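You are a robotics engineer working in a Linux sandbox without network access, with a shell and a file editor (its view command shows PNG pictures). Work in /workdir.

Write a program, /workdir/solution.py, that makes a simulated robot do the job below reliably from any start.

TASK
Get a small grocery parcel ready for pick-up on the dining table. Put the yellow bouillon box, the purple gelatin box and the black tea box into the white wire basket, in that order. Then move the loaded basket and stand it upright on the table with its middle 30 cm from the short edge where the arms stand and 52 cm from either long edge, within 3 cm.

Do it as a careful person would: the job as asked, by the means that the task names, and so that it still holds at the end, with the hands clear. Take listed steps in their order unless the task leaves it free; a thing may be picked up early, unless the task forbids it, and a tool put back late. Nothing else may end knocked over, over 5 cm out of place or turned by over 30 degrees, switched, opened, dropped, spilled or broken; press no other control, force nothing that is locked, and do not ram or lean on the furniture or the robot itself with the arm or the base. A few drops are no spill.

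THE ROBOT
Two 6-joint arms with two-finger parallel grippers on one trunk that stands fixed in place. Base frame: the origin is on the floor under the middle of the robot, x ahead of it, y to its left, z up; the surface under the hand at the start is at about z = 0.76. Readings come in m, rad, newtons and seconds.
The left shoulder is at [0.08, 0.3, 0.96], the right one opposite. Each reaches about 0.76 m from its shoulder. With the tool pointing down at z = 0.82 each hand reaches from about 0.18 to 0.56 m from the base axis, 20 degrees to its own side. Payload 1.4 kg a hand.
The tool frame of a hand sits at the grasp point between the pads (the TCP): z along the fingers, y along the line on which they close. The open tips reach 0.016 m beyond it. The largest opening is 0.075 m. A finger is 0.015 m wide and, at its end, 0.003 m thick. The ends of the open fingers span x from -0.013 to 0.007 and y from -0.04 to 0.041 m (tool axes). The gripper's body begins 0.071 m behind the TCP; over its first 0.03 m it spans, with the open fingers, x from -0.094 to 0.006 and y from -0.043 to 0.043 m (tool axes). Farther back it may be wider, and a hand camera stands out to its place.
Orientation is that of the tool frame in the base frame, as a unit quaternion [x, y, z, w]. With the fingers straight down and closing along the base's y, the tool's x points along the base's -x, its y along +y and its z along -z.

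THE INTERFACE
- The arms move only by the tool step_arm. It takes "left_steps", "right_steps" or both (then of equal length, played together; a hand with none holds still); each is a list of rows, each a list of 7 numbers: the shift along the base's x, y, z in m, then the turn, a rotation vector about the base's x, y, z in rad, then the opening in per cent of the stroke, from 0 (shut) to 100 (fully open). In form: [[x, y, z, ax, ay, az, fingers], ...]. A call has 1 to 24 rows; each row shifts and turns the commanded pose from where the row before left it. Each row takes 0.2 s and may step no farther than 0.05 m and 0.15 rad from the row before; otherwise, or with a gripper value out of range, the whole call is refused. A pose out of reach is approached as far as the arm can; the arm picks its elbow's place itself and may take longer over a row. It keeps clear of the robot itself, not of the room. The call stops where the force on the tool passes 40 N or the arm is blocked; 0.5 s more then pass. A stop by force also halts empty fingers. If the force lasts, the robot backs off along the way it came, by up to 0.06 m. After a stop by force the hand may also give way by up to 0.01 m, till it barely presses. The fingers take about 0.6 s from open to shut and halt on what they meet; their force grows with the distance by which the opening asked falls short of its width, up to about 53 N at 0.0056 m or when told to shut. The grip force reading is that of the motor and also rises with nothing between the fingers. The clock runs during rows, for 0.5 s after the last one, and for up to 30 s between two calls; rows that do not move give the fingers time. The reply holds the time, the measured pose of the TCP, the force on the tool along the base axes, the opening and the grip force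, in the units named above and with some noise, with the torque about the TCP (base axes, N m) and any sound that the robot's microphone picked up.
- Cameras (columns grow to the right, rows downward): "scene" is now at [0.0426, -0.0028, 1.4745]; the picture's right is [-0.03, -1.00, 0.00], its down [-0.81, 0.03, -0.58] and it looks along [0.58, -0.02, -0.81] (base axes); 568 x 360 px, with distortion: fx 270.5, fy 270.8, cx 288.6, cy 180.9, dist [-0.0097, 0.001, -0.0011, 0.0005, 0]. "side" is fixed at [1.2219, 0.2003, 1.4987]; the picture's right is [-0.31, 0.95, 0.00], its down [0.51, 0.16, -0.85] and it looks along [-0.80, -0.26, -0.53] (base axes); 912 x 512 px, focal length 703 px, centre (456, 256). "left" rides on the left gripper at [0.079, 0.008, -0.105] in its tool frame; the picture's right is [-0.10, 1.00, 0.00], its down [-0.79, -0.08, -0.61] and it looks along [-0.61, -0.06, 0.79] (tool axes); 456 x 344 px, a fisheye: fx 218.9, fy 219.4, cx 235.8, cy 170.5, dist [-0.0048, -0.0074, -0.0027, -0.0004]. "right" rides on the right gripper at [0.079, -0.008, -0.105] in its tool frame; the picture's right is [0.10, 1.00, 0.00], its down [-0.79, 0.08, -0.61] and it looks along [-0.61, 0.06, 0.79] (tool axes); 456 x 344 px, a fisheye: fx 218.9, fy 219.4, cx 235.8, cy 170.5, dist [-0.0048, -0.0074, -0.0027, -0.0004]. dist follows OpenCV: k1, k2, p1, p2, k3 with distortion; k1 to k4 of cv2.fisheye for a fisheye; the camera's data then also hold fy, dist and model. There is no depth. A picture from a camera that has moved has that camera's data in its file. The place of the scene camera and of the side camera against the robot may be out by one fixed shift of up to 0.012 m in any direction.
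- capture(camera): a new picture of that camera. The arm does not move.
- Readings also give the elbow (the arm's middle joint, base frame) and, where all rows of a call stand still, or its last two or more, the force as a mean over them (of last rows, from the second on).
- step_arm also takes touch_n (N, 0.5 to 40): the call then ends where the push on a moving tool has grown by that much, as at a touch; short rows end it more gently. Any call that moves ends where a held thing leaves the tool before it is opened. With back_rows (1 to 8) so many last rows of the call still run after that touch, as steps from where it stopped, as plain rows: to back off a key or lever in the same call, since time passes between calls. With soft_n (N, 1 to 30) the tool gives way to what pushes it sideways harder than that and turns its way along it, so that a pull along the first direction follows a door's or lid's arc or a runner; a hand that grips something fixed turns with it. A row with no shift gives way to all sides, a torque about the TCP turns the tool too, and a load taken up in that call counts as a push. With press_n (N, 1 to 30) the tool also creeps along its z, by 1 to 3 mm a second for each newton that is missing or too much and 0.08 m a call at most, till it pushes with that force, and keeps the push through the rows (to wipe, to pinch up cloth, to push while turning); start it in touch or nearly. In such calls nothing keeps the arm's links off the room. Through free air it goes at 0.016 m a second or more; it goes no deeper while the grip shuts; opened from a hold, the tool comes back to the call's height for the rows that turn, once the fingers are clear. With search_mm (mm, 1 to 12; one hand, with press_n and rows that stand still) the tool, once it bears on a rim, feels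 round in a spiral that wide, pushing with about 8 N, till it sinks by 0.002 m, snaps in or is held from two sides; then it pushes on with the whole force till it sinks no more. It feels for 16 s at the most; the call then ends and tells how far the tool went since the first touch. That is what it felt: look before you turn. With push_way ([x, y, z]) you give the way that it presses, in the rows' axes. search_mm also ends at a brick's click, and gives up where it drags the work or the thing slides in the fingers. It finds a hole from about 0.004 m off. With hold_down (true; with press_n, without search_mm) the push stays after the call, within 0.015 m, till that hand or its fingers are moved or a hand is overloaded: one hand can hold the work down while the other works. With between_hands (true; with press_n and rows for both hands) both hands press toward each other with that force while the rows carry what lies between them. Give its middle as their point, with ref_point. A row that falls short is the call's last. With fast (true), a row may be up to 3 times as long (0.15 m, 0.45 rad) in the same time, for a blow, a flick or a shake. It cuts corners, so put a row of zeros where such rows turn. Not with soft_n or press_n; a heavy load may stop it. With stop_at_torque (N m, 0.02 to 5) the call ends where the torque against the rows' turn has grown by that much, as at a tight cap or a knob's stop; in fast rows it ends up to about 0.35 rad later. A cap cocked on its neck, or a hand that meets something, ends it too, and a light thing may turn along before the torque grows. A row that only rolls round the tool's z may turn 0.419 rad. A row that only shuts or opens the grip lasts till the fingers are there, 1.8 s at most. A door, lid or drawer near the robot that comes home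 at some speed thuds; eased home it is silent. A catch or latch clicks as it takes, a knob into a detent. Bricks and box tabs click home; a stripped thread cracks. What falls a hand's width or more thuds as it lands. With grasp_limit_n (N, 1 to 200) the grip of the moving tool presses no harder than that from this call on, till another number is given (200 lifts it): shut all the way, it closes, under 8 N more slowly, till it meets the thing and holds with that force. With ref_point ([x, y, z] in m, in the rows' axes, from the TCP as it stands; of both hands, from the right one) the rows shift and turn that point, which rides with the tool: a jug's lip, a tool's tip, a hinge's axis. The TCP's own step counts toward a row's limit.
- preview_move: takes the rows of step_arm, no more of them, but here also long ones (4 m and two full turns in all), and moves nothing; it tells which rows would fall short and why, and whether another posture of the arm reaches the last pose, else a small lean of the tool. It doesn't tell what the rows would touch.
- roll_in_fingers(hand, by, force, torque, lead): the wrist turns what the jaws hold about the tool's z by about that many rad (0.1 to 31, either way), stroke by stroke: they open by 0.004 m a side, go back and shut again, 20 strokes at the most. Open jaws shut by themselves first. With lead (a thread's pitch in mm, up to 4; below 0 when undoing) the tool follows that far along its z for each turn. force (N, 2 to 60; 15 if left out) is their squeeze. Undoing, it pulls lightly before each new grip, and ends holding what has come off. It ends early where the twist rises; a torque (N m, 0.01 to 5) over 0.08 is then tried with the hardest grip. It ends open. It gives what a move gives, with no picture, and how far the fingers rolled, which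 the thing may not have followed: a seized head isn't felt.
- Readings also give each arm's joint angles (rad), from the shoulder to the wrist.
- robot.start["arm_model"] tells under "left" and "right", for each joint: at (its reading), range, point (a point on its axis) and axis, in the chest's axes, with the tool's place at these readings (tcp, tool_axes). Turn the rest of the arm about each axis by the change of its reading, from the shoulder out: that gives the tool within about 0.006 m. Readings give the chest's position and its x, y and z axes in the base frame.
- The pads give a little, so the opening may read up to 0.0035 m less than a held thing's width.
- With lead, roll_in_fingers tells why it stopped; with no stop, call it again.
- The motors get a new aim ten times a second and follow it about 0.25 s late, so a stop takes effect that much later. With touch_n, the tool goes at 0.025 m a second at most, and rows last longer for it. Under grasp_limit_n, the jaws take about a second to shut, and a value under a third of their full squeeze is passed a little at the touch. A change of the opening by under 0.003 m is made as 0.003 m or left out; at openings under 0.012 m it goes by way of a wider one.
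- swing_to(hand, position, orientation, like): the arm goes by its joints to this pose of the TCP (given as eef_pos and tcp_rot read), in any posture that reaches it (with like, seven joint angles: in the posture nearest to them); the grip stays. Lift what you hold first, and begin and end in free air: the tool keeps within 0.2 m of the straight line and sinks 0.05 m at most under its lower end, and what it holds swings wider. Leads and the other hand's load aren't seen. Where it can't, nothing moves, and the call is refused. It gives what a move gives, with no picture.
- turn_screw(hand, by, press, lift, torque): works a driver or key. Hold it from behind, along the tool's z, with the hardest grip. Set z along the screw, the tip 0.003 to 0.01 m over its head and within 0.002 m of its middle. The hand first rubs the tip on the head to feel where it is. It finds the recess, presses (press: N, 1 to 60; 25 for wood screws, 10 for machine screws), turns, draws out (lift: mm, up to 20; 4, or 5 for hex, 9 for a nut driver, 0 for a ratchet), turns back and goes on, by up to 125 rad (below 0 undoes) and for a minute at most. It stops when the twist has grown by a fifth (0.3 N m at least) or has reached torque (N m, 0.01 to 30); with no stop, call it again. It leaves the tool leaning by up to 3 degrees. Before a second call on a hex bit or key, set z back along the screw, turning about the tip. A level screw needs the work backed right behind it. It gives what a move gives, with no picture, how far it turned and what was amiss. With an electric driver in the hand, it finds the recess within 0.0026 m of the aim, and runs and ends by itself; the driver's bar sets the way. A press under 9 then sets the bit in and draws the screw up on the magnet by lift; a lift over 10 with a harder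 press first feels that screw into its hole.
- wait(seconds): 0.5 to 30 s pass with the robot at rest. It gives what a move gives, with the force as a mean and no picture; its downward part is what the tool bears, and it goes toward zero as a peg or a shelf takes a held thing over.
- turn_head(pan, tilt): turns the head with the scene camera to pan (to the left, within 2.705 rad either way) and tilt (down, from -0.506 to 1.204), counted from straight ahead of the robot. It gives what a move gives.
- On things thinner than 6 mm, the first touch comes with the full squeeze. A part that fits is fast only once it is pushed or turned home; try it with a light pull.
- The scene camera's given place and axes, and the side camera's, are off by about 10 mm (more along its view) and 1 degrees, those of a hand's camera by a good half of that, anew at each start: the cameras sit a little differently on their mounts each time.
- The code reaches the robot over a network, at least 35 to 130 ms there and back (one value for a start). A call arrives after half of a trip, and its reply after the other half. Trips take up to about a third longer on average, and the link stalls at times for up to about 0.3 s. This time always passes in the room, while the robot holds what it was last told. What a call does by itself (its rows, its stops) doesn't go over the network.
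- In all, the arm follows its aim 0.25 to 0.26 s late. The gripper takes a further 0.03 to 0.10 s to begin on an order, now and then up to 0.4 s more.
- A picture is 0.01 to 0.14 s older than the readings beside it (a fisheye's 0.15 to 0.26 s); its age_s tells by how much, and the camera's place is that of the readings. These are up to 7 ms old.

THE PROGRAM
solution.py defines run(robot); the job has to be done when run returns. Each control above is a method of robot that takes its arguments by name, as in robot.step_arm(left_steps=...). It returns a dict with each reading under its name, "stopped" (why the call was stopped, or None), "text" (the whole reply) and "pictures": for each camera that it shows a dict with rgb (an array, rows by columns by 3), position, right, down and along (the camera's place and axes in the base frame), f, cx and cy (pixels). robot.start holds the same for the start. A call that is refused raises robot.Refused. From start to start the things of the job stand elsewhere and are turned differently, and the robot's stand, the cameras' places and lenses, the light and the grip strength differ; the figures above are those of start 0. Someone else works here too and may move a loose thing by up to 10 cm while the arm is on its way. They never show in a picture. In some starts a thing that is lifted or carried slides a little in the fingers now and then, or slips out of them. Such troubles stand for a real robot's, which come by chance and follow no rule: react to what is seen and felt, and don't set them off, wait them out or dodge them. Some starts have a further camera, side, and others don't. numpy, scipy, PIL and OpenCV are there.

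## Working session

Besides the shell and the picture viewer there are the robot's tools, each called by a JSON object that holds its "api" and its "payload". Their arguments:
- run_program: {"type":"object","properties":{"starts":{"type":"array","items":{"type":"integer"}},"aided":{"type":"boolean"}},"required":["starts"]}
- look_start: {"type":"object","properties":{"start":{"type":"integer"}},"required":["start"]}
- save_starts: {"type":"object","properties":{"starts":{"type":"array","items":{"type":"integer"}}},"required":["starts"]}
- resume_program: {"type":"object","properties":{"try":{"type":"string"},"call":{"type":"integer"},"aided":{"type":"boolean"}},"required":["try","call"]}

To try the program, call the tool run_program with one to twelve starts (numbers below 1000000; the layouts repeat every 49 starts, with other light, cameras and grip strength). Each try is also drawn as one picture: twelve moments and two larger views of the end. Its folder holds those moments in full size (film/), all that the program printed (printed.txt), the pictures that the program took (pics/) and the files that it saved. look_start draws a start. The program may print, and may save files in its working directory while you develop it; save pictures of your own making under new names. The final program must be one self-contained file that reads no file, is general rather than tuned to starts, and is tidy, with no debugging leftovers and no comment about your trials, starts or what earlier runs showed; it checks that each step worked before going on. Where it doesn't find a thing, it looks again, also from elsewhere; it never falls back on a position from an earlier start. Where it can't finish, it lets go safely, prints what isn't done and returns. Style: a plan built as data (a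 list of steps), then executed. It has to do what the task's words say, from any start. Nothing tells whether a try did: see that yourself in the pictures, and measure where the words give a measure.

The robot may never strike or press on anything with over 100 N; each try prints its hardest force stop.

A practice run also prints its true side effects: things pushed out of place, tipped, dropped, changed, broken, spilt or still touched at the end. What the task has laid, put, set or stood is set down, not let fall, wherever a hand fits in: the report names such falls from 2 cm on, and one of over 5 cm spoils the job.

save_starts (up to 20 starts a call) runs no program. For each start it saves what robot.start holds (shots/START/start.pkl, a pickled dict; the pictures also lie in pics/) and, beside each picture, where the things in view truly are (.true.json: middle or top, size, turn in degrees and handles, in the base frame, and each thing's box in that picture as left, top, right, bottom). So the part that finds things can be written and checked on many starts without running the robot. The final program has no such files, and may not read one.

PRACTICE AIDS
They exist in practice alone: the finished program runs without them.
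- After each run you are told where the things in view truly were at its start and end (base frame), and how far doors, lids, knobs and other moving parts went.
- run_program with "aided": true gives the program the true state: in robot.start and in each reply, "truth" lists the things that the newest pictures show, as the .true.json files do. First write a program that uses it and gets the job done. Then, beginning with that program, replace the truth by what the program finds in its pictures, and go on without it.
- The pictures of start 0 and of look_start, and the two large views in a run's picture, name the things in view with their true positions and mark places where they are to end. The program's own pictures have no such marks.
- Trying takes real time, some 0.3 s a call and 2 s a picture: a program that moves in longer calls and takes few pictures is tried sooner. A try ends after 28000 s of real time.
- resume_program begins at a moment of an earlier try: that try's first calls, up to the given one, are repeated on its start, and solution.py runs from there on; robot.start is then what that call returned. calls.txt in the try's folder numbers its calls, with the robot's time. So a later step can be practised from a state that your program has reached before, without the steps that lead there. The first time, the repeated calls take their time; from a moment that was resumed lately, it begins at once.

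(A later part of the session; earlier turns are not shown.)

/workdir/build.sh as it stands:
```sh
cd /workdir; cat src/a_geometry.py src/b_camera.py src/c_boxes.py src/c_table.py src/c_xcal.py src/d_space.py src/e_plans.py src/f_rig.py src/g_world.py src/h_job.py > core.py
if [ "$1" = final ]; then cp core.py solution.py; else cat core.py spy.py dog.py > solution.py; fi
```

```bash
cd /workdir; cat src/c_boxes.py src/c_table.py src/c_xcal.py spy.py dog.py
```

```text
# ---------------------------------------------------------------------------- the boxes in a picture


def yellowness(rgb):
    return (rgb[..., :2].min(-1) - rgb[..., 2]) / (rgb.max(-1) + 15) / 0.5


def purpleness(rgb):
    return (rgb[..., ::2].min(-1) - rgb[..., 1]) / (rgb.max(-1) + 15) / 0.2


def blackness(rgb):
    light = np.log(rgb[..., 0] + 10)
    return 0.45 + blur(light, 25) - light - 2 * np.maximum(np.maximum(yellowness(rgb), purpleness(rgb)) - 0.5, 0)


class Carton:
    """A kind of box: its size, how its colour is told and the white print on its faces.

    A patch of print is (axis of its face, half width, lower edge, upper edge, whiteness).
    """

    def __init__(self, size, tint, leniency, patches):
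        self.size, self.tint, self.leniency = np.array(size), tint, leniency
        cells, edges = [], []
        for face in range(3):
            u, v = np.delete(np.eye(3), face, 0)
            wide, high = u @ self.size / 2, v @ self.size / 2
            own = [patch[1:] for patch in patches if patch[0] == face]
            cells += self.face_cells(face, u, v, wide, high, own)
            for printed, (half, low, top, _) in [(0, (wide, -high, high, 0)), *((1, patch) for patch in own)]:
                for middle, out, way, length in ((low * v, -v, u, 2 * half), (top * v, v, u, 2 * half), *(
                        (s * half * u + (low + top) / 2 * v, s * u, v, top - low) for s in (1, -1))):
                    if not printed or middle @ out < np.abs(out) @ self.size / 2 - 0.001:
                        count = round(length / 0.005)
                        edges += [(face, printed, *(middle + way * length * ((i + 0.5) / count - 0.5)), *way, *out)
                                  for i in range(count)]
        cells, edges = np.array(cells), np.array(edges)
        self.cell_faces, self.cells = np.eye(3)[cells[:, 0].astype(int)], cells[:, 3:]
        self.cell_areas, self.cell_whites = cells[:, 1], cells[:, 2]
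        self.edge_faces, self.printed = np.eye(3)[edges[:, 0].astype(int)], edges[:, 1] > 0
        self.edges, self.ways, self.outs = edges[:, 2:5], edges[:, 5:8], edges[:, 8:]

    @staticmethod
    def face_cells(face, u, v, wide, high, patches):
        """A face cut into cells: (face, area, whiteness, place on the face) for each."""
        columns, rows = max(round(wide / 0.008), 4), max(round(high / 0.004), 4)
        fine = lattice(*((np.arange(5 * n) + 0.5) / (2.5 * n) * half - half for n, half in ((columns, wide), (rows, high))))
        white = sum((whiteness * ((np.abs(fine[:, 0]) < half) & (fine[:, 1] > low) & (fine[:, 1] < top))
                     for half, low, top, whiteness in patches), np.zeros(len(fine)))
        cells = np.c_[white, fine].reshape(columns, 5, rows, 5, 3).mean((1, 3)).reshape(-1, 3)
        return [(face, 4 * wide * high / len(cells), white, *(a * u + b * v)) for white, a, b in cells]


CARTONS = {
    "bouillon box": Carton((0.085, 0.0235, 0.072), yellowness, 1.25, [
        (0, 0.01, -0.036, 0.03, 0.9), (1, 0.016, -0.015, -0.001, 0.7)]),
    "gelatin box": Carton((0.085, 0.03, 0.075), purpleness, 0.9, [
        (0, 0.012, -0.0075, 0.03, 0.85), (0, 0.012, -0.0305, -0.0165, 0.6), (2, 0.034, -0.006, 0.006, 0.45),
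        (1, 0.035, 0.0085, 0.021, 0.45), (1, 0.0125, -0.021, 0.004, 0.6), (1, 0.0425, -0.0375, -0.025, 0.8)]),
    "tea box": Carton((0.12, 0.065, 0.075), blackness, 1.3, [
        (0, 0.026, -0.0075, 0.03, 0.85), (0, 0.026, -0.0305, -0.0165, 0.6), (2, 0.049, -0.006, 0.006, 0.45),
        (1, 0.05, 0.0085, 0.021, 0.45), (1, 0.0125, -0.021, 0.004, 0.7), (1, 0.06, -0.0375, -0.025, 0.8)])}


SIGHT_SIGMA = np.r_[[0.003] * 3, [0.01] * 3]


class BoxFinder:
    """Finds one kind of box in one picture, first by its colour and print and then by its edges."""

    def __init__(self, view, carton):
        self.view, self.carton = view, carton
        rgb = blur(view.rgb, 0.7)
        self.layers = np.dstack([np.log(rgb.min(2) + 12), np.clip(carton.tint(rgb), 0, 1), np.log(rgb.max(2) + 12)])

    def eye(self, frames):
        """The camera's place in the axes of boxes with these poses (camera axes)."""
        return -(frames[..., None, :3, 3] @ frames[..., :3, :3])

    def likeness(self, frames, layers):
        """How well the picture agrees with boxes at these poses, and the share of each that is in sight."""
        carton, eye = self.carton, self.eye(frames)
        faces, white = carton.cell_faces.astype(np.float32), carton.cell_whites.astype(np.float32)
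        points = place(frames, carton.cells + faces * np.sign(eye) * carton.size / 2).astype(np.float32)
        pixels, seen = self.view.visible(points)
        slant = np.maximum(np.abs(eye[:, 0]) - carton.size / 2, 0) @ faces.T
        whole = (carton.cell_areas * slant * self.view.focal[0] ** 2 / norm(points) ** 3).astype(np.float32)
        area = whole * seen
        light, tint = np.moveaxis(sample(layers, pixels), -1, 0)[:2]
        total = area @ faces + 1e-3

        def mean(values):
            return (area * values) @ faces / total

        match = (mean(light * white) - mean(light) * mean(white)) / np.sqrt(
            (mean(light ** 2) - mean(light) ** 2 + 0.006) * (mean(white ** 2) - mean(white) ** 2 + 0.002))
        agreement = match * np.abs(match) + mean((1 - white) * (tint - 0.45))
        return (agreement * total).sum(1) / total.sum(1), area.sum(1) / (whole.sum(1) + 1)

    def match(self, view, frame, reach):
        """For each point on the box's outline and print, the nearest step of the right kind across it."""
        carton, eye = self.carton, self.eye(frame)[0]
        points = carton.edges + carton.edge_faces * np.sign(eye) * carton.size / 2
        scan = Scan(view, frame, points, carton.ways, reach)
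        outward = ((view.pixels(place(frame, points + 1e-3 * carton.outs))[0] - scan.pixels) * scan.across).sum(1)
        crease = carton.outs @ eye > np.abs(carton.outs) @ carton.size / 2
        facing = carton.edge_faces @ (np.abs(eye) - carton.size / 2) / norm(eye - points)
        scan.seen &= np.where(carton.printed, facing > 0.25, (facing > 0) & ~crease)
        inward = -np.sign(outward)[:, None]
        white, tint, light = np.moveaxis(scan.profile(self.layers, inward) - scan.profile(self.layers, -inward), -1, 0)
        step = np.where(carton.printed[:, None], white, np.maximum(tint, 0) + 0.5 * np.abs(light))
        return scan.settle(step, step > 0.1, step)

    def candidates(self, frames, sigma, count):
        """A few distinct poses near any of these (camera axes), at which the box looks most like the picture."""
        for fineness in (1, 0.6, 0.35):
            layers = self.blurred(frames, 0.005 * fineness)
            likeness, shown = np.hstack([self.likeness(part, layers)
                                         for part in np.array_split(frames, len(frames) // 2000 + 1)])
            scores, best = likeness * np.sqrt(shown), []
            while len(best) < 6 * count * fineness and np.isfinite(scores.max()):
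                best.append(frames[scores.argmax()])
                scores[norm(frames[:, :3, 3] - best[-1][:3, 3]) < 0.008] = -np.inf
            frames = scattered(np.array(best), fineness * np.minimum(sigma, [0.006] * 3 + [0.14] * 3), 120)
        return best[:count]

    def blurred(self, frames, length):
        return blur(self.layers, length * self.view.focal[0] / np.median(norm(frames[:, :3, 3])) + 0.2)

    def fit(self, guess, sigma, start):
        scale = max(0.0012 * self.view.focal[0] / norm(start[:3, 3]), 0.7)
        fit = fit_lines(self.view, self.match, guess, np.diag(sigma + SIGHT_SIGMA) ** 2, scale, start)
        likeness, shown = np.ravel(self.likeness(fit.pose[None], self.blurred(start[None], 0.002)))
        return replace(fit, likeness=likeness * self.carton.leniency, shown=shown)

    def shows(self, expected):
        """The share of a box at this pose (base frame) that would be in sight."""
        return self.likeness((inv(self.view.pose) @ expected)[None], self.layers)[1][0]

    def track(self, expected, sigma):
        """The box about a pose (base frame) that is uncertain by sigma in the box's own axes."""
        guess = inv(self.view.pose) @ expected
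        plain = self.fit(guess, sigma, guess)
        starts = self.candidates(scattered(guess, 1.5 * sigma, 500), sigma, 2)
        other = max((self.fit(guess, sigma, start) for start in starts), key=merit)
        better = merit(other) > 1.25 * merit(plain) and other.matched > 0.9 * plain.matched
        return other if better else plain

    def search(self, guesses, sigma):
        """The box near any of many poses (base frame)."""
        frames = inv(self.view.pose) @ guesses
        frames = frames[self.view.visible(frames[:, :3, 3])[1]]
        starts = self.candidates(frames, sigma, 6) if len(frames) else []
        return max((self.fit(start, sigma, start) for start in starts), key=merit, default=UNSEEN)


def merit(sighting):
    """How sure it is that a sighting is of the box."""
    return sighting.likeness * sighting.share * min(sighting.shown / 0.5, sighting.matched / 30, 1)

# ---------------------------------------------------------------------------- the table in a picture

# Table frame: origin at the pick-up place, x along the length, away from the arms.
TABLE_THICKNESS = 0.045
RIM_POINTS = np.vstack([lattice([-GOAL_FROM_EDGE], np.linspace(-0.5, 0.5, 40), [0]),
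                        lattice(np.linspace(-0.28, 0.4, 20), [-TABLE_WIDTH / 2, TABLE_WIDTH / 2], [0])])
RIM_OUTS = np.array([(-1, 0, 0)] * 40 + [(0, -1, 0), (0, 1, 0)] * 20)


def rim_steps(view, tables, reach):
    """How clearly the picture gets lighter outward at each rim point of tables at these poses (0 to 1)."""
    light = blur(np.log(view.rgb[..., 2] + 10), 0.8)
    eye = place(inv(tables), view.pose[None, :3, 3])
    side_shows = ((eye - RIM_POINTS) * RIM_OUTS).sum(-1, keepdims=True) > 0
    outline = RIM_POINTS - side_shows * TABLE_THICKNESS * UP
    (inner, inner_seen), (outer, outer_seen) = (view.project(place(tables, outline + way * reach * RIM_OUTS))
                                                for way in (-1, 1))
    return np.clip((sample(light, outer) - sample(light, inner)) / 0.5, -1, 1) * (inner_seen & outer_seen)


def find_table(views, basket):
    """The pose of the table that the basket stands on, or None if its edges are not clear."""
    x, y, yaw = RNG.uniform([-0.3, -0.45, -1.2], [0.25, 0.45, 1.2], (5000, 3)).T
    tables = flat_pose(*basket[:2, 3], yaw) @ flat_pose(x, y, 0, 0)
    for reach, kept in ((0.04, 40), (0.02, 20), (0.01, 10), (0.005, 10)):
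        steps = sum(rim_steps(view, tables, reach) for view in views)
        best = np.argsort(-steps.sum(1))[:kept]
        table, steps = tables[best[0]], steps[best[0]]
        tables = scattered(tables[best], 0.45 * reach * np.array([1, 1, 0, 0, 0, 2]), 900 // kept)
    clear = steps > 0.6
    return table if clear[:40].sum() >= 24 and clear[40:].sum() >= 16 else None

# ---------------------------------------------------------------------------- calibration


def finger_edges():
    """Points along the outline of the open fingers (tool frame), and the way that it runs at each."""
    inner = np.array([(-0.0134, 0.0382, 0.01), (-0.0314, 0.0392, -0.01), (-0.0494, 0.0405, -0.03)])
    outer = np.c_[[0.006] * 6, [0.0574, 0.0532, 0.0489, 0.045, 0.0433, 0.0414], np.linspace(-0.04, 0.01, 6)]
    runs = [pair for line in (inner, outer, inner[::-1] * [1, -1, 1], outer[::-1] * [1, -1, 1])
            for pair in zip(line, line[1:])]
    rows = np.array([np.r_[start + share * (end - start), (end - start) / norm(end - start)]
                     for start, end in runs for share in np.linspace(0.125, 0.875, 4)])
    return rows[:, :3], rows[:, 3:]


def match_fingers(view, tool, reach):
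    """For each point on the fingers' outline, the nearest step from dark to light."""
    scan = Scan(view, tool, *finger_edges(), reach)
    step = scan.profile(view.gray, 1) - scan.profile(view.gray, -1)
    scan.seen[:] = True
    return scan.settle(step, step > 8, step)


class Calibration:
    """A Kalman filter over the errors of the arms and cameras and the basket's place.

    Per arm: six joint offsets, a shift of the whole arm and the pose error of its camera.
    """
    PARTS = {"left": slice(0, 15), "right": slice(15, 30), "scene": slice(30, 36), "basket": slice(36, 39)}
    ARM_SIGMA = np.r_[np.radians([0.7, 0.6, 0.7, 3.5, 3.5, 3.5]), [0.005] * 3,
                      0.004, 0.004, 0.01, np.radians([0.6, 0.6, 0.4])]
    SCENE_SIGMA = np.r_[0.009, 0.009, 0.016, np.radians([1.0, 1.0, 0.7])]
    PICTURE_SIGMA = np.r_[[0.0008] * 3, np.radians([0.18] * 3)]

    def __init__(self):
        self.state = np.zeros(39)
        self.covariance = np.diag(np.r_[self.ARM_SIGMA, self.ARM_SIGMA, self.SCENE_SIGMA, 1, 1, 1] ** 2)

    def arm_errors(self, hand, state=None):
        """Joint offsets, and the shift that goes with them."""
        errors = (self.state if state is None else state)[self.PARTS[hand]]
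        at_home = forward(hand, np.array([HOME_JOINTS, HOME_JOINTS + errors[:6]]))[0][:, :3, 3]
        return errors[:6], errors[6:9] + at_home[0] - at_home[1]

    def tool(self, hand, joints, state=None):
        """The true tool pose at these joint readings."""
        offsets, shift = self.arm_errors(hand, state)
        return shifted(forward(hand, joints + offsets)[0], shift)

    def joints(self, hand, tool):
        """The joint readings at which the tool truly has this pose."""
        offsets, shift = self.arm_errors(hand)
        return inverse(hand, shifted(tool, -shift)) - offsets

    def camera(self, view, state=None):
        """The true pose of the camera that took a picture."""
        error = (self.state if state is None else state)[self.PARTS[view.camera]][-6:]
        mounted = view.given @ pose(error[:3], error[3:])
        if view.camera not in SIDE:
            return mounted
        return self.tool(view.camera, view.joints, state) @ inv(forward(view.camera, view.joints)[0]) @ mounted

    def basket(self, state=None):
        return flat_pose(*(self.state if state is None else state)[self.PARTS["basket"]])

    def loosen_basket(self, shift, turn):
        """Allow for the basket having moved by about this much."""
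        self.covariance[self.PARTS["basket"], self.PARTS["basket"]] += np.diag([shift, shift, turn]) ** 2

    def move_basket(self, basket, shift, turn):
        self.state[self.PARTS["basket"]] = basket[0, 3], basket[1, 3], yaw_of(basket)
        self.loosen_basket(shift, turn)

    def snapshot(self):
        return self.state.copy(), self.covariance.copy()

    def restore(self, snapshot):
        self.state, self.covariance = snapshot

    def linearise(self, view, thing, sighted, state):
        """Miss of a thing's expected pose from its sighted one, the derivative, and the picture's own noise."""
        miss, slope = jacobian(lambda x: twist(inv(sighted) @ inv(self.camera(view, x)) @ thing(x)), state)
        wobble = jacobian(lambda x: twist(inv(sighted) @ pose(x[:3], x[3:]) @ sighted), np.zeros(6))[1]
        wobble = wobble * self.PICTURE_SIGMA * (1 if view.camera in SIDE and thing == self.basket else 0.3)
        return miss, slope, wobble @ wobble.T

    def expect(self, view, thing):
        """A thing's pose in a camera's axes, and its covariance."""
        expected = inv(self.camera(view)) @ thing(self.state)
        _, slope, noise = self.linearise(view, thing, expected, self.state)
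        return expected, slope @ self.covariance @ slope.T + noise

    def absorb(self, view, thing, sighting):
        """Update the filter with a sighting, unless it contradicts what is known."""
        state = self.state
        for _ in range(3):
            miss, slope, noise = self.linearise(view, thing, sighting.pose, state)
            miss = miss + slope @ (self.state - state)
            total = slope @ self.covariance @ slope.T + noise + inv(sighting.information + np.eye(6))
            gain = self.covariance @ slope.T @ inv(total)
            state = self.state - gain @ miss
        if miss @ np.linalg.solve(total, miss) > 45:
            return False
        self.state, self.covariance = state, self.covariance - gain @ total @ gain.T
        return True

    def track(self, view):
        """Learn from a picture that shows the basket where it is believed to be."""
        sighting = track_basket(view, *self.expect(view, self.basket))
        return is_basket(sighting) and self.absorb(view, self.basket, sighting)

    def relocate(self, view):
        """Find the basket in a picture wherever it stands."""
        sighting, before = search_basket(view), self.snapshot()
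        self.move_basket(self.camera(view) @ sighting.pose, 0.2, 1.0)
        found = is_basket(sighting) and self.absorb(view, self.basket, sighting)
        if not found:
            self.restore(before)
        return found

    def learn_fingers(self, views):
        """Learn how a hand's camera sits from its open fingers, which stand out in the mean of its pictures."""
        view = copy.copy(views[0])
        view.gray = np.mean([each.gray for each in views], 0)
        tool = functools.partial(self.tool, view.camera, view.joints)
        sighting = fit_lines(view, match_fingers, *self.expect(view, tool))
        return sighting.share > 0.6 and self.absorb(view, tool, sighting)



import pickle, traceback, time as _t
TRUE=dict(zip(CARTONS,['bouillon box','box of gelatin','box of black tea']))
class Spy:
    def __init__(s,robot): s.r=robot; s.start=robot.start; s.log=[('start',None,robot.start)]; s.T={t['name']:t for t in robot.start.get('truth',[])}; s.Refused=robot.Refused; s.states={}; s.job=None; s.notes=open('notes.txt','w')
    def __getattr__(s,name):
        def f(**k):
            r=getattr(s.r,name)(**k); s.log.append((name,k,r))
            if name=='capture':
                for t in r.get('truth',[]): s.T[t['name']]=t
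                if s.job: s.states[len(s.log)-1]=s.job.rig.calibration.state.copy()
            for l in r['text'].split('\n'):
                if 'heard' in l or 'reach' in l: say('  !',l[:100])
            return r
        return f
SPY=[None]
def log_(*a): print(len(SPY[0].log)-1,*a,file=SPY[0].notes,flush=True)
def say(*a): log_(*a); print(len(SPY[0].log)-1,*a)
def xy(T): return f'({T[0,3]:.3f},{T[1,3]:.3f},{T[2,3]:.3f},{np.degrees(yaw_of(T)):.0f})'
def tr(n): t=SPY[0].T.get(TRUE.get(n,n)); return '' if not t else f"true({t['centre'][0]},{t['centre'][1]},{t['centre'][2]},{t['yaw']:.0f}) t{t.get('tilt',0)}"
def wrapm(cls,name,after=None,before=None):
    old=getattr(cls,name)
    def f(s,*a,**k):
        if before: before(s,*a)
        r=old(s,*a,**k)
        if after: after(s,r,*a)
        return r
    setattr(cls,name,f)
LAST=[None]
wrapm(BoxFinder,'track',lambda s,r,*a:LAST.__setitem__(0,r))
wrapm(BoxFinder,'search',lambda s,r,*a:log_('    search',s.view.camera,f'q{merit(r):.2f}',xy(s.view.pose@r.pose)))
wrapm(World,'sight',lambda s,r,v,n,b,sg:log_('  sight',v.camera,n[:3],'held' if sg is IN_HAND else '',f'q{merit(LAST[0]):.2f} l{LAST[0].likeness:.2f} s{LAST[0].share:.2f} v{LAST[0].shown:.2f}','exp',xy(b.pose),'got',xy(v.pose@LAST[0].pose),'' if r is None else f'd{1000*stride(b.pose,r):.0f}',tr(n),'FAIL'*(r is None)))
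wrapm(World,'search',lambda s,r,v,n:log_('  SEARCH',v.camera,n[:3],r,xy(s.boxes[n].pose) if r else '',np.round(s.boxes[n].size,3) if r else '',tr(n)))
wrapm(World,'look',lambda s,r,c:log_(' look',c,r[1],xy(s.basket),tr('freezer basket')))
wrapm(Calibration,'relocate',lambda s,r,v:log_(' relocate',r,xy(s.basket())))
wrapm(Job,'transfer',lambda s,r,n,w:log_('put',xy(w.spot),tr(n)),lambda s,n,w:log_('TRANSFER',n[:3],s.arms[w.arm].hand,f"c{w.cost:.1f}{' detour' if w.detour else ''} tilt {np.degrees(np.arccos(-w.put[2,2])):.0f} askew",np.degrees(twist(inv(w.hold)@w.approach)[3:]).round(),xy(w.spot)))
wrapm(Job,'drag',None,lambda s,h,n,w:log_('DRAG',n[:3],h,np.round(w.travel[-1],3),f'tilt {np.degrees(np.arccos(-w.tools[0][2,2])):.0f}'))
wrapm(Job,'carry',None,lambda s,t,g:log_('CARRY',xy(s.world.basket),xy(t),[round(float(x.cost),1) for x in g.values()]))
wrapm(Job,'let_go',None,lambda s:log_('TROUBLE',_sys.exc_info()[1]))
wrapm(Rig,'fingers',lambda s,r,h,o:log_('   fingers',[(x[0],s.gap(x),round(1000*s.miss(x),1)) for x in h]))
wrapm(Rig,'lower',lambda s,r,h,m:log_('   lowered',[round(1000*(s.tool(x)-s.arms[x].tool(s.aim[x]))[2,3],1) for x in h]),lambda s,h,m:log_('   lower',[round(1000*(s.tool(x)-s.arms[x].tool(s.aim[x]))[2,3],1) for x in h]))
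wrapm(Job,'__init__',lambda s,r,robot:setattr(robot,'job',s))
_new_puts=new_puts
def new_puts(*a):
    r=_new_puts(*a); log_('NEWPUT',r.cost[:1],xy(a[3]),xy(r.spot[0]) if len(r) else ''); return r
_plain=run
def run(robot):
    spy=SPY[0]=Spy(robot)
    try: _plain(spy)
    except BaseException: traceback.print_exc(); log_('CRASH',traceback.format_exc()); raise
    finally:
        w=spy.job.world; say('table',xy(w.table),'basket',xy(w.basket),'packed',[n[:3] for n in w.packed],f'cpu {_t.process_time():.0f}')
        pickle.dump((spy.log,spy.job.rig.calibration.state),open('log.pkl','wb')); pickle.dump(spy.states,open('states.pkl','wb'))
import os as _os, sys as _sys, threading as _th, time as _time
def _watch(cpu=700, wall=2400):
    t0=_time.monotonic()
    while _time.process_time()<cpu and _time.monotonic()-t0<wall: _th.Event().wait(2)
    print('WATCHDOG',_time.process_time(),_time.monotonic()-t0,flush=True)
    import ctypes
    ctypes.pythonapi.PyThreadState_SetAsyncExc(ctypes.c_ulong(_MAIN),ctypes.py_object(KeyboardInterrupt))
    _th.Event().wait(20); _os._exit(3)
_run=run
def run(robot):
    global _MAIN
    _MAIN=_th.get_ident()
    _th.Thread(target=_watch,daemon=True).start()
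    return _run(robot)
```

```bash
cd /workdir; cat src/d_space.py
```

```text
# ---------------------------------------------------------------------------- free space

MAX_GAP = 0.075
ROOM_HALF_WIDTH = TABLE_WIDTH / 2 + 0.12
SAFE, ROOMY = 0.007, 0.022

# Spheres (x, y, z, radius) in the tool frame; a finger's y is counted from its inner face.
FINGER_SPHERES = np.array([(x, r, z, r) for z, r, xs in (
    (0.013, 0.003, (0.003, -0.006)),
    (0.0, 0.004, (0.002, -0.008, -0.018)),
    (-0.018, 0.006, (0.0, -0.016, -0.033)),
    (-0.036, 0.009, (-0.003, -0.025, -0.046)),
    (-0.058, 0.013, (-0.007, -0.032, -0.057, -0.082))) for x in xs])
HAND_SPHERES = np.vstack([
    lattice([-0.008, -0.032, -0.056, -0.08], [-0.028, 0.0, 0.028], [-0.084], [0.017]),
    lattice([-0.044], [0.0], [-0.115, -0.14], [0.033]),
    lattice([0.0, 0.018, 0.036, 0.054, 0.07], [0.0], [-0.121], [0.007]),
    [(0.088, 0.0, -0.119, 0.021)]])
PALM_SPHERES, LINK_RADIUS = 14, 0.045


def gripper_spheres(gap):
    """Centres (..., n, 3) and radii of the spheres that fill a gripper with this opening."""
    spheres = np.vstack([FINGER_SPHERES, FINGER_SPHERES * [1, -1, 1, 1], HAND_SPHERES])
    sides = np.repeat([0.5, -0.5, 0.0], [len(FINGER_SPHERES)] * 2 + [len(HAND_SPHERES)])
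    return spheres[:, :3] + np.multiply.outer(gap, sides)[..., None] * [0, 1, 0], spheres[:, 3]


def outside(*excess):
    """Signed distance from a cuboid, given how far a point exceeds its half size on each axis."""
    return np.sqrt(sum(np.maximum(e, 0) ** 2 for e in excess)) + np.minimum(functools.reduce(np.maximum, excess), 0)


def coordinates(frame, points):
    """The x, y and z of points (..., n, 3) in the axes of a frame."""
    frame = frame.astype(np.float32)
    turned = np.swapaxes(frame[..., :3, :3], -1, -2)
    return np.moveaxis(turned @ np.swapaxes(points.astype(np.float32), -1, -2) - turned @ frame[..., :3, 3:], -2, 0)


@dataclass
class Block:
    """A cuboid: the pose(s) of its middle and its size along those axes."""
    pose: np.ndarray
    size: np.ndarray

    @property
    def middle(self):
        return self.pose[..., :3, 3]

    def distance(self, points):
        return outside(*(np.abs(c) - float(half) for c, half in zip(coordinates(self.pose, points), self.size / 2)))

    def grid(self):
        return lattice(*(np.linspace(-1, 1, int(length / 0.026) + 2) for length in self.size))

    def corners(self):
        return place(self.pose, lattice(*[(-0.5, 0.5)] * 3) * self.size)

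    def footprint(self):
        """Points all over the underside."""
        grid = self.grid()
        return place(self.pose, grid[grid[:, 2] == -1] * self.size / 2)

    def frame(self):
        """Points along the edges and over the underside."""
        grid = self.grid()
        return place(self.pose, grid[((np.abs(grid) == 1).sum(1) >= 2) | (grid[:, 2] == -1)] * self.size / 2)


TRUNK = [Block(pose((0.0, 0.0, 0.8)), np.array([0.32, 0.8, 0.26])),
         Block(pose((0.0, 0.0, 1.3)), np.array([0.12, 0.12, 0.8]))]


def beyond_wall(basket, points):
    """How far points are outside the basket's walls, seen from above; negative within them."""
    x, y, _ = np.abs(coordinates(basket, points))
    return outside(x - BASKET_HALF[0] + BASKET_CORNER, y - BASKET_HALF[1] + BASKET_CORNER) - BASKET_CORNER


def basket_distance(basket, points):
    """Distance from the basket's walls and handles."""
    x, y, z = np.abs(coordinates(basket, points))
    wall = outside(np.abs(beyond_wall(basket, points)), z - BASKET_RIM) - 0.003
    handle = outside(x - HANDLE_HALF, np.abs(y - HANDLE_OUT + 0.004), np.abs(z - HANDLE_Z + 0.004))
    return np.minimum(wall, handle - 0.009)


@dataclass
class Space:
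    """What an arm has to keep clear of. The table's y runs across it, from the pick-up place."""
    table: np.ndarray
    basket: np.ndarray
    blocks: list

    def plus(self, *blocks):
        return Space(self.table, self.basket, [*self.blocks, *blocks])

    def without_basket(self):
        return Space(self.table, None, self.blocks)

    def beside(self, points):
        """Distance from the things that stand on the table."""
        distance = np.ones(points.shape[:-1]) if self.basket is None else basket_distance(self.basket, points)
        return functools.reduce(np.minimum, [block.distance(points) for block in self.blocks], distance)

    def distance(self, points):
        """Distance from those things, from the table itself and from the room beside it."""
        room = ROOM_HALF_WIDTH - np.abs(coordinates(self.table, points)[1])
        return np.minimum(self.beside(points), np.minimum(points[..., 2] - TABLE_Z, room))

    def on_table(self, points):
        """How far points are within the table's edges."""
        x, y, _ = coordinates(self.table, points)
        return np.minimum(x + GOAL_FROM_EDGE, TABLE_WIDTH / 2 - np.abs(y))


class Arm:
    """One arm as the planner sees it. Joint angles are as they read, tool poses as they truly are."""

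    def __init__(self, hand, calibration):
        self.hand, self.calibration = hand, calibration

    def tool(self, joints):
        return self.calibration.tool(self.hand, joints)

    def joints(self, tool):
        return self.calibration.joints(self.hand, tool)

    def spheres(self, joints, gap, load=None):
        """Spheres that fill the forearm, the gripper and a block that it holds (tool frame)."""
        offsets, shift = self.calibration.arm_errors(self.hand)
        tool, links = forward(self.hand, joints + offsets)
        centres, radii = gripper_spheres(gap)
        blend = np.array([[0, 0.75, 0.25, 0], [0, 0.5, 0.5, 0], [0, 0.25, 0.75, 0], [0, 0, 1, 0], [0, 0, 0, 1]])
        parts = [(blend @ links, np.full(len(blend), LINK_RADIUS)), (place(tool, centres), radii)]
        if load is not None:
            points = load.frame()
            parts.append((place(tool, points), np.zeros(points.shape[-2])))
        return np.concatenate([part[0] for part in parts], -2) + shift, np.concatenate([part[1] for part in parts])

    def bodies(self, joints, gap):
        """The corners of convex bodies that cover the arm: the fingers and the palm first."""
        offsets, shift = self.calibration.arm_errors(self.hand)
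        tool, links = forward(self.hand, joints + offsets)
        centres, radii = gripper_spheres(gap)
        cube = lattice(*[(-0.8, 0.8)] * 3)
        corners = place(tool, centres)[:, None] + radii[:, None, None] * cube @ tool[:3, :3].T
        parts = np.split(corners, np.cumsum([len(FINGER_SPHERES), len(FINGER_SPHERES), PALM_SPHERES]))
        parts += [links[i:i + 2, None] + 1.5 * LINK_RADIUS * cube for i in range(3)]
        return [part.reshape(-1, 3) + shift for part in parts]

    def clearance(self, space, joints, gap, load=None):
        centres, radii = self.spheres(joints, gap, load)
        return (space.plus(*TRUNK).distance(centres) - radii).min(-1)

    def is_raised(self, joints, gap, load=None):
        """Whether the whole hand is higher than anything on the table."""
        centres, radii = self.spheres(joints, gap, load)
        return (centres[..., 2] - radii).min(-1) > TABLE_Z + HANDLE_Z + ROOMY

    def route(self, space, start, goal, gap, load=None):
        """Waypoints in joint space from start to goal, or None: directly, or over two raised postures."""
        ends = np.array([start, goal])
        end_tools = self.tool(ends)[:, :3, 3]
        end_room = self.clearance(space, ends, gap, load) - 0.002

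        def cost(a, b):
            """Length of straight moves, raised where they are tight and infinite where too tight."""
            length = norm((b - a) * [1.5, 1.5, 1.2, 0.8, 0.8, 0.5])
            joints = np.linspace(a, b, int(length.max() / 0.06) + 3)
            away = norm(self.tool(joints)[..., None, :3, 3] - end_tools)
            wanted = np.minimum((end_room + 0.12 * away).min(-1), ROOMY)
            room = self.clearance(space, joints, gap, load)
            tight = (wanted - room).max(0)
            blocked = (room < np.minimum(wanted, 1.5 * SAFE)).any(0)
            return np.where(blocked, np.inf, length + 100 * np.maximum(tight, 0))

        def exits(end):
            """Raised postures that can be reached straight from an end, the cheapest first."""
            postures = end + RNG.normal(size=(5000, 6)) * [0.25, 0.4, 0.3, 0.35, 0.2, 0.3]
            postures = postures[within_limits(postures, 0.06)][:1500]
            postures = postures[self.is_raised(postures, gap, load)]
            postures = np.vstack([postures[np.argsort(norm(postures - end))[:90]], [end]])
            costs = cost(np.broadcast_to(end, postures.shape), postures)
            best = np.argsort(costs)[:min(8, np.isfinite(costs).sum())]
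            return postures[best], costs[best]

        if cost(start, goal) < 1.5 * norm(goal - start) + 0.1:
            return [start, goal]
        (first, first_cost), (last, last_cost) = exits(start), exits(goal)
        if not len(first) or not len(last):
            return None
        i, j = lattice(np.arange(len(first)), np.arange(len(last))).T
        total = first_cost[i] + cost(first[i], last[j]) + last_cost[j]
        best = total.argmin()
        return [start, first[i[best]], last[j[best]], goal] if np.isfinite(total[best]) else None
```

```bash
cd /workdir; cat src/e_plans.py
```

```text
# ---------------------------------------------------------------------------- planning

STANDOFF = 0.045
FINGER_PLAY = 0.0045
DETOUR_COST = 3.5
HANDY_PLACE = np.array([0.45, 0.0])
FINGERTIP, DRAG_DEPTH = np.array([-0.001, 0.0, 0.014]), 0.015
HANDLE_GAP, HANDLE_STANDOFF, CARRY_HEIGHT = 0.04, 0.045, 0.022
CAMERA_AT, CAMERA_WAY = np.array([0.079, 0.0, -0.105]), np.array([-0.35, 0.0, 0.937])


class Options:
    """Arrays with one row for each option, among them its cost, which are sifted together."""

    def __init__(self, **columns):
        self.__dict__.update(columns)

    def __len__(self):
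        return np.size(self.cost)

    def __add__(self, other):
        return Options(**{name: np.concatenate([column, getattr(other, name)]) for name, column in vars(self).items()})

    def __getitem__(self, rows):
        return Options(**{name: column[rows] for name, column in vars(self).items()})

    def costing(self, extra, **columns):
        """The same options with a further cost and further columns."""
        return Options(**{**vars(self), **columns, "cost": self.cost + extra})

    def ranked(self):
        """The feasible options, the cheapest first."""
        return self[np.argsort(self.cost)[:np.isfinite(self.cost).sum()]]

    def sifted(self, extra_cost, enough):
        """Ranked after adding a cost that is slow to reckon, for only as many options as needed."""
        options, done = self.ranked()[:8000], 0
        while done < len(options) and np.isfinite(options.cost[:done]).sum() < enough:
            options.cost[done:done + 800] += extra_cost(options[done:done + 800])
            done += 800
        return options[:done].ranked()

    def varied(self, keys):
        """Of ranked options, the first for each row of keys."""
        return self[np.sort(np.unique(np.round(keys), axis=0, return_index=True)[1])]

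    def drawn(self, count):
        """Random options, the cheap ones more often."""
        chance = np.cumsum(1 / (2 + self.cost - self.cost.min(initial=np.inf)) ** 2)
        return self[np.searchsorted(chance, RNG.random(count) * chance.max(initial=0))]


def barred(condition):
    return np.where(condition, np.inf, 0.0)


def tightness(room):
    """The cost of passing with this much room."""
    return 3 * (np.maximum(ROOMY - room, 0) / (ROOMY - SAFE)) ** 2 + barred(~(room > SAFE))


def reach_cost(arm, tools):
    """The cost of a series of tool poses (first axis): infinite out of reach, high near its limits."""
    joints = arm.joints(tools)
    return sum(np.where(within_limits(joints, margin).all(0), 0.0, penalty)
               for margin, penalty in ((0.04, np.inf), (0.06, 0.5), (0.09, 0.3)))


def room_cost(space, tools, gap):
    """The cost of how little room the gripper has at a series of tool poses (first axis)."""
    centres, radii = gripper_spheres(gap)
    return tightness((space.distance(place(tools, centres)) - radii).min((0, 2)))


def descent(tools):
    """The straight way down to tool poses."""
    return np.stack([shifted(tools, rise * UP) for rise in (STANDOFF, 0)])


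def release_gap(width):
    return np.minimum(width + 0.016, MAX_GAP)


def viewpoints(arm, space, target):
    """Raised postures from which the hand's camera sees a point, the near and well-aimed first."""
    joints = RNG.uniform([-0.9, -0.6, 0.6, 0.0, 0.6, -1.7], [1.3, 1.1, 2.4, 1.45, 2.5, 1.7], (60000, 6))
    tools = arm.tool(joints)
    sight = target - place(tools, CAMERA_AT[None])[:, 0]
    aim = (sight * (tools[:, :3, :3] @ CAMERA_WAY)).sum(1) / norm(sight)
    astray = (tools[:, 0, 3] < 0.25) | (tools[:, 1, 3] * SIDE[arm.hand] < -0.07) | (tools[:, 2, 3] < 0.96)
    options = Options(joints=joints, cost=10 * norm(sight) + 10 * (1 - aim) + barred(astray | (aim < 0.92)))
    return options.sifted(lambda part: barred(~arm.is_raised(part.joints, MAX_GAP) | (
        arm.clearance(space, part.joints, MAX_GAP) < 1.5 * ROOMY)), 1000)


def holds(size, count, square=False):
    """Ways to hold a resting box from above across its width (y), as tool poses in its frame.

    A thin box may also be approached askew; the closing fingers then turn it square.
    """
    length, width, height = size
    count *= width < MAX_GAP - 2 * FINGER_PLAY
    tilt = np.radians(RNG.uniform(-30, 64, count))
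    along = RNG.uniform(-1, 0.6, count) * max(length / 2 - 0.02, 0)
    depth = np.minimum(RNG.uniform(0.01, 0.024, count), height - 0.016 - SAFE - 0.002)
    play = RNG.uniform(0.016, 0.03, count)
    askew = RNG.uniform(-1, 1, (count, 3)) * np.radians([24, 0, 35]) * (RNG.random((count, 3)) < 0.4)
    askew *= width < 0.04 and not square
    at = flat_pose(0, 0, np.pi * RNG.integers(0, 2, count), 0) @ flat_pose(along, 0, 0, height / 2 - depth)
    down = tool_pose((0, 0, 0), 0.0, tilt)
    cost = (along / 0.025) ** 2 + 80 * (0.024 - depth) + 0.5 * tilt ** 2 + 4 * norm(askew) + 40 * (0.03 - play)
    return Options(hold=at @ down, approach=at @ pose(turn=askew) @ down, width=np.full(count, width), cost=cost,
                   gap=np.minimum(width + play + 0.05 * norm(askew), MAX_GAP))


def picks(arm, space, box, options):
    """Those of the holds that the arm can take on a box, or each on a box of its own."""
    pick = box.pose @ options.approach
    options = options.costing(reach_cost(arm, descent(pick)), pick=pick).ranked()
    centres, radii = gripper_spheres(options.gap)
    play = (Block(np.eye(4), box.size).distance(place(options.approach, centres)) - radii).min(-1)
    return options.costing(room_cost(space, descent(options.pick), options.gap) + barred(play < FINGER_PLAY)).ranked()


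def puts(arm, space, options, spots, count=30000):
    """Pairs of one of the holds and one of the spots at which the arm can set the box down."""
    options, spots = (each.drawn(count if len(options) and len(spots) else 0) for each in (options, spots))
    put = spots.pose @ options.hold
    options = options.costing(spots.cost + reach_cost(arm, descent(put)), spot=spots.pose, put=put).ranked()
    return options.costing(room_cost(space, options.put[None], release_gap(options.width))).ranked()


def basket_spots(space, size, also=np.zeros((0, 4, 4))):
    """Where a box can stand in the basket."""
    x, y, yaw = RNG.uniform([-0.06, -0.14, -np.pi], [0.06, 0.14, np.pi], (15000, 3)).T
    spots = np.vstack([space.basket @ flat_pose(x, y, yaw, BASKET_FLOOR + size[2] / 2), also])
    footprint = Block(spots, size).footprint()
    room = np.minimum(-beyond_wall(space.basket, footprint), space.beside(footprint)).min(-1)
    return Options(pose=spots, cost=tightness(room - 0.002)).ranked()


def elbow_room(space, block):
    """How far boxes that stand on the table are from its edges and from the other things."""
    footprint = block.footprint()
    room = np.minimum(beyond_wall(space.basket, footprint), space.beside(footprint))
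    return np.minimum(room, space.on_table(footprint)).min(-1)


def table_spots(space, size):
    """Where a box can stand on the table."""
    x, y, yaw = RNG.uniform([0.25, -0.55, -np.pi], [0.7, 0.55, np.pi], (8000, 3)).T
    spots = flat_pose(x, y, yaw, TABLE_Z + size[2] / 2)
    return Options(pose=spots, cost=tightness(elbow_room(space, Block(spots, size)) / 2)).ranked()


def ways_in(arms, space, box, detour_cost):
    """Varied ways to set a box into the basket: from where it stands, or after a detour for a new hold."""
    spots, ways = basket_spots(space, box.size), []
    for number, arm in enumerate(arms):
        anywhere = holds(box.size, 3000, square=True)
        for detour, options in enumerate([picks(arm, space, box, holds(box.size, 8000)),
                                          anywhere.costing(detour_cost, pick=anywhere.hold)]):
            found = puts(arm, space, options, spots)
            ways.append(found.costing(0, arm=np.full(len(found), number), detour=np.full(len(found), bool(detour))))
    ways = sum(ways[1:], ways[0]).ranked()
    heading = np.arctan2(ways.put[:, 0, 1], ways.put[:, 1, 1])
    return ways.varied(np.c_[ways.spot[:, :2, 3] / 0.02, heading / 0.5, ways.detour])[:450]


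def crowding(earlier, earlier_size, later, later_size):
    """For each pair of ways in, the cost of how near the later box and its gripper come to the earlier box."""
    centres, radii = gripper_spheres(release_gap(later.width))
    points = np.concatenate([place(later.put, centres), Block(later.spot, later_size).footprint()], 1)
    radii = np.r_[radii, np.zeros(points.shape[1] - len(radii))]
    rows = [(Block(spot, earlier_size).distance(points) - radii).min(-1) for spot in earlier.spot]
    return np.minimum(tightness(np.reshape(rows, (len(earlier), len(later))) - 0.002), 30)


def leaving_room(ways, sizes):
    """The first box's ways in, ranked by what the up to two later boxes will cost after them as well."""
    later = [(options, size) for options, size in zip(ways[1:], sizes[1:]) if len(options)]
    costs = [options.cost + crowding(ways[0], sizes[0], options, size) for options, size in later]
    if len(later) == 2:
        between = crowding(*later[0], *later[1])
        costs = [np.reshape([first + (between + second).min(1) for first, second in zip(*costs)], costs[0].shape)]
    return ways[0].costing(costs[0].min(1) if costs else 0).ranked()


def detours(arms, space, box, wanted):
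    """Ways to stand a box on the table such that one of the wanted holds can be taken on it there."""
    stages, ways = table_spots(space, box.size), []
    if len(stages):
        stages, wanted = stages.drawn(12000), wanted.drawn(12000)
        wanted = wanted.costing(stages.cost - wanted.cost.min(), pose=stages.pose)
        stages = [picks(arm, space, Block(each.pose, box.size), each)
                  for number, arm in enumerate(arms) for each in [wanted[wanted.arm == number]]]
        stages = sum(stages[1:], stages[0])
    for number, arm in enumerate(arms):
        found = puts(arm, space, picks(arm, space, box, holds(box.size, 8000)), stages)
        ways.append(found.costing(0, arm=np.full(len(found), number), detour=np.full(len(found), True)))
    return sum(ways[1:], ways[0]).ranked()


def plan_transfers(arms, space, boxes, detour_cost):
    """Ranked picks and puts that take the first of the boxes into the basket, or a step nearer to it."""
    ways = [ways_in(arms, space.plus(*(other for other in boxes if other is not box)), box,
                    detour_cost if box is boxes[0] else DETOUR_COST) for box in boxes]
    ways = leaving_room(ways, [box.size for box in boxes])
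    direct = ways[~ways.detour]
    if len(ways) and ways.detour[0]:
        return detours(arms, space.plus(*boxes[1:]), boxes[0], ways[ways.detour][:10])[:5] + direct
    return direct


def new_puts(arm, space, load, wanted):
    """Ways to set down a held box as near as may be to a wanted spot: in the basket, or failing that on the table."""
    spots = basket_spots(space, load.size, scattered(wanted, [0.008, 0.008, 0, 0, 0, 0.08], 1000))
    spots = spots + table_spots(space, load.size).costing(30)
    turn = np.abs(wrap(yaw_of(spots.pose) - yaw_of(wanted)))
    spots = spots.costing(60 * norm((spots.pose - wanted)[:, :2, 3]) + 2 * np.minimum(turn, 1))
    lean = np.linspace(-0.25, 0.25, 11)
    options = Options(hold=pose(turn=lean[:, None] * [0, 1, 0]) @ inv(load.pose), cost=12 * np.abs(lean),
                      width=np.full(len(lean), load.size[1]))
    return (puts(arm, space, options, spots.ranked()[:400], 4000) + puts(arm, space, options, spots)).ranked()


def awkwardness(arm, space, box):
    """How far boxes on the table are from lying where the arm can easily take them."""
    out = box.middle[..., :2] - ARM_BASE[arm.hand][:2]
    in_line = np.abs((out * box.pose[..., :2, 0]).sum(-1)) / norm(out)
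    beyond = norm(out) - 0.44 - 0.24 * in_line ** 2
    return np.maximum(beyond, 0.2 * beyond) + np.maximum(0.06 - elbow_room(space, box), 0)


def drags(arm, space, box, count=20000):
    """Ways to draw a box along the table with the shut fingertips on its top, so that it is easier to take."""
    out = box.middle - ARM_BASE[arm.hand]
    bearing = np.arctan2(out[1], out[0])
    course, length, heading, tilt, roll = RNG.uniform([-1.4, 0.03, -0.5, 0, -1.7], [1.4, 0.15, 0.5, 1.15, 1.7], (count, 5)).T
    way = -flat_pose(0, 0, bearing + course)[:, :3, 0]
    tippy = (np.abs(way @ box.pose[:3, :3]) * 0.8 * box.size[2] > box.size).any(1)
    tool = tool_pose(box.middle + box.size[2] / 2 * UP - 0.003 * way, bearing + heading, tilt, roll) @ pose(-FINGERTIP)
    travel = np.linspace(0, 1, 4)[:, None, None] * length[:, None] * way
    touching = np.array([shifted(tool, step) for step in travel])
    tools = np.concatenate([descent(tool)[:1], touching, descent(touching[-1])[:1]])
    options = Options(tools=tools.swapaxes(0, 1), travel=travel.swapaxes(0, 1),
                      cost=barred(tippy) + reach_cost(arm, np.concatenate([tools, shifted(touching, -DRAG_DEPTH * UP)]))
                      + 0.5 * course ** 2 + 0.3 * roll ** 2).ranked()

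    def cost(part):
        boxes = shifted(np.broadcast_to(box.pose, part.travel.shape[:2] + (4, 4)), part.travel)
        after = Block(boxes[:, -1], box.size)
        gain = awkwardness(arm, space, box) - awkwardness(arm, space, after)
        rubs = elbow_room(space, Block(boxes, box.size)).min(1) < min(elbow_room(space, box) - 0.001, ROOMY)
        centres, radii = gripper_spheres(0.0)
        room = box.distance(place(part.tools[:, 1], centres)) - radii
        fouls = room[:, centres[:, 2] < 0.01].min(-1) < 0.002
        return (room_cost(space, part.tools.swapaxes(0, 1), 0.0) + tightness(elbow_room(space, after)) - 60 * gain
                + barred(rubs | fouls | (gain < 0.01)))

    return options.sifted(cost, 400)


def handle_holds(end, count):
    """Ways to pinch the handle at one end (1 or -1), as tool poses in the basket's frame."""
    along, lean, tilt = RNG.uniform([-0.03, 0.45, -1.25], [0.03, 0.95, 1.25], (count, 3)).T
    at = pose(np.stack([along, np.full(count, end * HANDLE_OUT), np.full(count, HANDLE_Z)], -1),
              -end * lean[:, None] * [1, 0, 0])
    hold = at @ tool_pose((0, 0, 0), np.pi * RNG.integers(0, 2, count), tilt) @ pose((0, 0, 0.004))
    return Options(hold=hold, cost=(along / 0.012) ** 2 + 8 * (lean - np.pi / 4) ** 2 + 0.3 * tilt ** 2)


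def basket_path(start, end, count):
    """The basket's poses on a level, straight way at carrying height."""
    return shifted(between(start, end, count), CARRY_HEIGHT * UP)


def hindrance(baskets, box):
    """How much a basket at these poses hinders: by standing far from the arms or in the way to a box."""
    base = min(ARM_BASE.values(), key=lambda base: norm(box.middle - base))
    way = box.middle + np.linspace(-0.25, 0.06, 8)[:, None] * (box.middle - base) / norm(box.middle - base)
    return (norm(baskets[..., :2, 3] - HANDY_PLACE) + 0.1 * np.abs(wrap(yaw_of(baskets), np.pi))
            + 3 * np.maximum(0.11 - beyond_wall(baskets, way).min(-1), 0))


def handier_places(space, box):
    """Places where the basket would hinder clearly less, away from the pick-up place."""
    x, y, turn = RNG.uniform([0.4, -0.3, -0.3], [0.62, 0.3, 0.3], (1500, 3)).T
    baskets = flat_pose(x, y, yaw_of(space.basket) + turn)
    gain = hindrance(space.basket, box) - hindrance(baskets, box)
    at_goal = norm((baskets - space.table)[:, :2, 3]) < 0.08
    return Options(pose=baskets, cost=-40 * gain + barred((gain < 0.07) | at_goal)).ranked()


def pick_up_places(space):
    """The basket at the pick-up place, turned as little as may be, or failing that part of the way there."""
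    share, turn = lattice([1, 0.6, 0.3], np.radians(np.arange(-60, 61, 15))).T
    middle = space.basket[:2, 3] + share[:, None] * (space.table - space.basket)[:2, 3]
    return Options(pose=flat_pose(*middle.T, yaw_of(space.basket) + turn), cost=np.abs(turn) + 40 * (1 - share)).ranked()


def plan_carry(arms, space, targets):
    """The cheapest of the targets that both hands can carry the basket to, with their holds; or None."""
    back, plans = pose((0, 0, -HANDLE_STANDOFF)), []
    for i in range(len(targets)):
        target, grips = targets.pose[i], {}
        baskets = np.array([space.basket, *basket_path(space.basket, target, 5), target])
        room = space.without_basket().beside(place(baskets, WIRE_POINTS)).min(-1)
        if room.min() < min(room[0] - 0.002, 2 * SAFE) or space.on_table(place(target, WIRE_POINTS)).min() < SAFE:
            continue
        for arm in arms:
            options = handle_holds(SIDE[arm.hand] * np.sign(space.basket[1, 1]), 1500)
            tools = baskets[:, None] @ options.hold
            tools = np.concatenate([tools[:1] @ back, tools, tools[-1:] @ back])
            options = options.costing(reach_cost(arm, tools), tools=tools.swapaxes(0, 1)).sifted(
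                lambda part: room_cost(space.without_basket(), part.tools.swapaxes(0, 1), HANDLE_GAP)
                + room_cost(space, part.tools[None, :, 0], HANDLE_GAP), 1)
            if len(options):
                grips[arm.hand] = options[0]
        if len(grips) == len(arms):
            plans.append((targets.cost[i] + sum(grip.cost for grip in grips.values()), target, grips))
        if len(plans) == 4:
            break
    return min(plans, key=lambda plan: plan[0])[1:] if plans else None
```

```bash
cd /workdir; sh build.sh; python3 -c "import solution"
```

```text
(no output)
```

{"api": "run_program", "payload": {"starts": [0,1], "aided": true}}

```text
start 0: the program ran to its end; ended at 480 s after 339 calls; force stops 0; side effects: none; picture: runs/012_start0/film.png
truly, at the start (base frame, m): bouillon box middle [0.525, 0.343, 0.796], turned -93.0 degrees; chest basket top [0.501, 0.083, 0.766], turned 0.0 degrees; box of gelatin middle [0.461, -0.387, 0.797], turned 25.0 degrees; box of black tea middle [0.694, -0.309, 0.797], turned 40.0 degrees; freezer basket middle [0.501, 0.083, 0.845], turned 0.0 degrees; dining table top [1.36, -0.07, 0.76], turned -90.0 degrees
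truly, at the end (base frame, m): bouillon box middle [0.672, -0.179, 0.802], turned -88.0 degrees; chest basket top [0.643, -0.071, 0.766], turned 2.0 degrees; box of gelatin middle [0.664, 0.022, 0.803], turned 66.0 degrees; box of black tea middle [0.619, -0.065, 0.803], turned -62.0 degrees; freezer basket middle [0.643, -0.071, 0.845], turned 2.0 degrees; dining table top [1.36, -0.07, 0.76], turned -90.0 degrees
the tea box in the basket: the way is out of reach
the tea box in the basket: things are not seen where they were
the tea box in the basket: things are not seen where they were
the tea box in the basket: stopped in row 2 (right hand): the arm was blocked; the commanded pose is now the measured one
Done: the three boxes are in the basket, and it stands at the pick-up place.
339 table (0.643,-0.072,0.760,0) basket (0.643,-0.071,0.760,2) packed ['bou', 'gel', 'tea'] cpu 74

start 1: the program ran to its end; ended at 413 s after 241 calls; force stops 0; side effects: none; picture: runs/012_start1/film.png
truly, at the start (base frame, m): bouillon box middle [0.468, 0.423, 0.796], turned -146.0 degrees; chest basket top [0.501, 0.132, 0.766], turned 0.0 degrees; box of gelatin middle [0.412, -0.31, 0.797], turned 66.0 degrees; box of black tea middle [0.54, -0.327, 0.797], turned 51.0 degrees; freezer basket middle [0.501, 0.132, 0.845], turned 0.0 degrees; dining table top [1.36, 0.03, 0.76], turned -90.0 degrees
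truly, at the end (base frame, m): bouillon box middle [0.65, 0.035, 0.802], turned -97.0 degrees; chest basket top [0.64, 0.025, 0.766], turned 2.0 degrees; box of gelatin middle [0.612, 0.124, 0.803], turned 82.0 degrees; box of black tea middle [0.631, -0.069, 0.803], turned 1.0 degrees; freezer basket middle [0.64, 0.025, 0.845], turned 2.0 degrees; dining table top [1.36, 0.03, 0.76], turned -90.0 degrees
Done: the three boxes are in the basket, and it stands at the pick-up place.
241 table (0.643,0.025,0.760,0) basket (0.642,0.022,0.760,2) packed ['bou', 'gel', 'tea'] cpu 88
```

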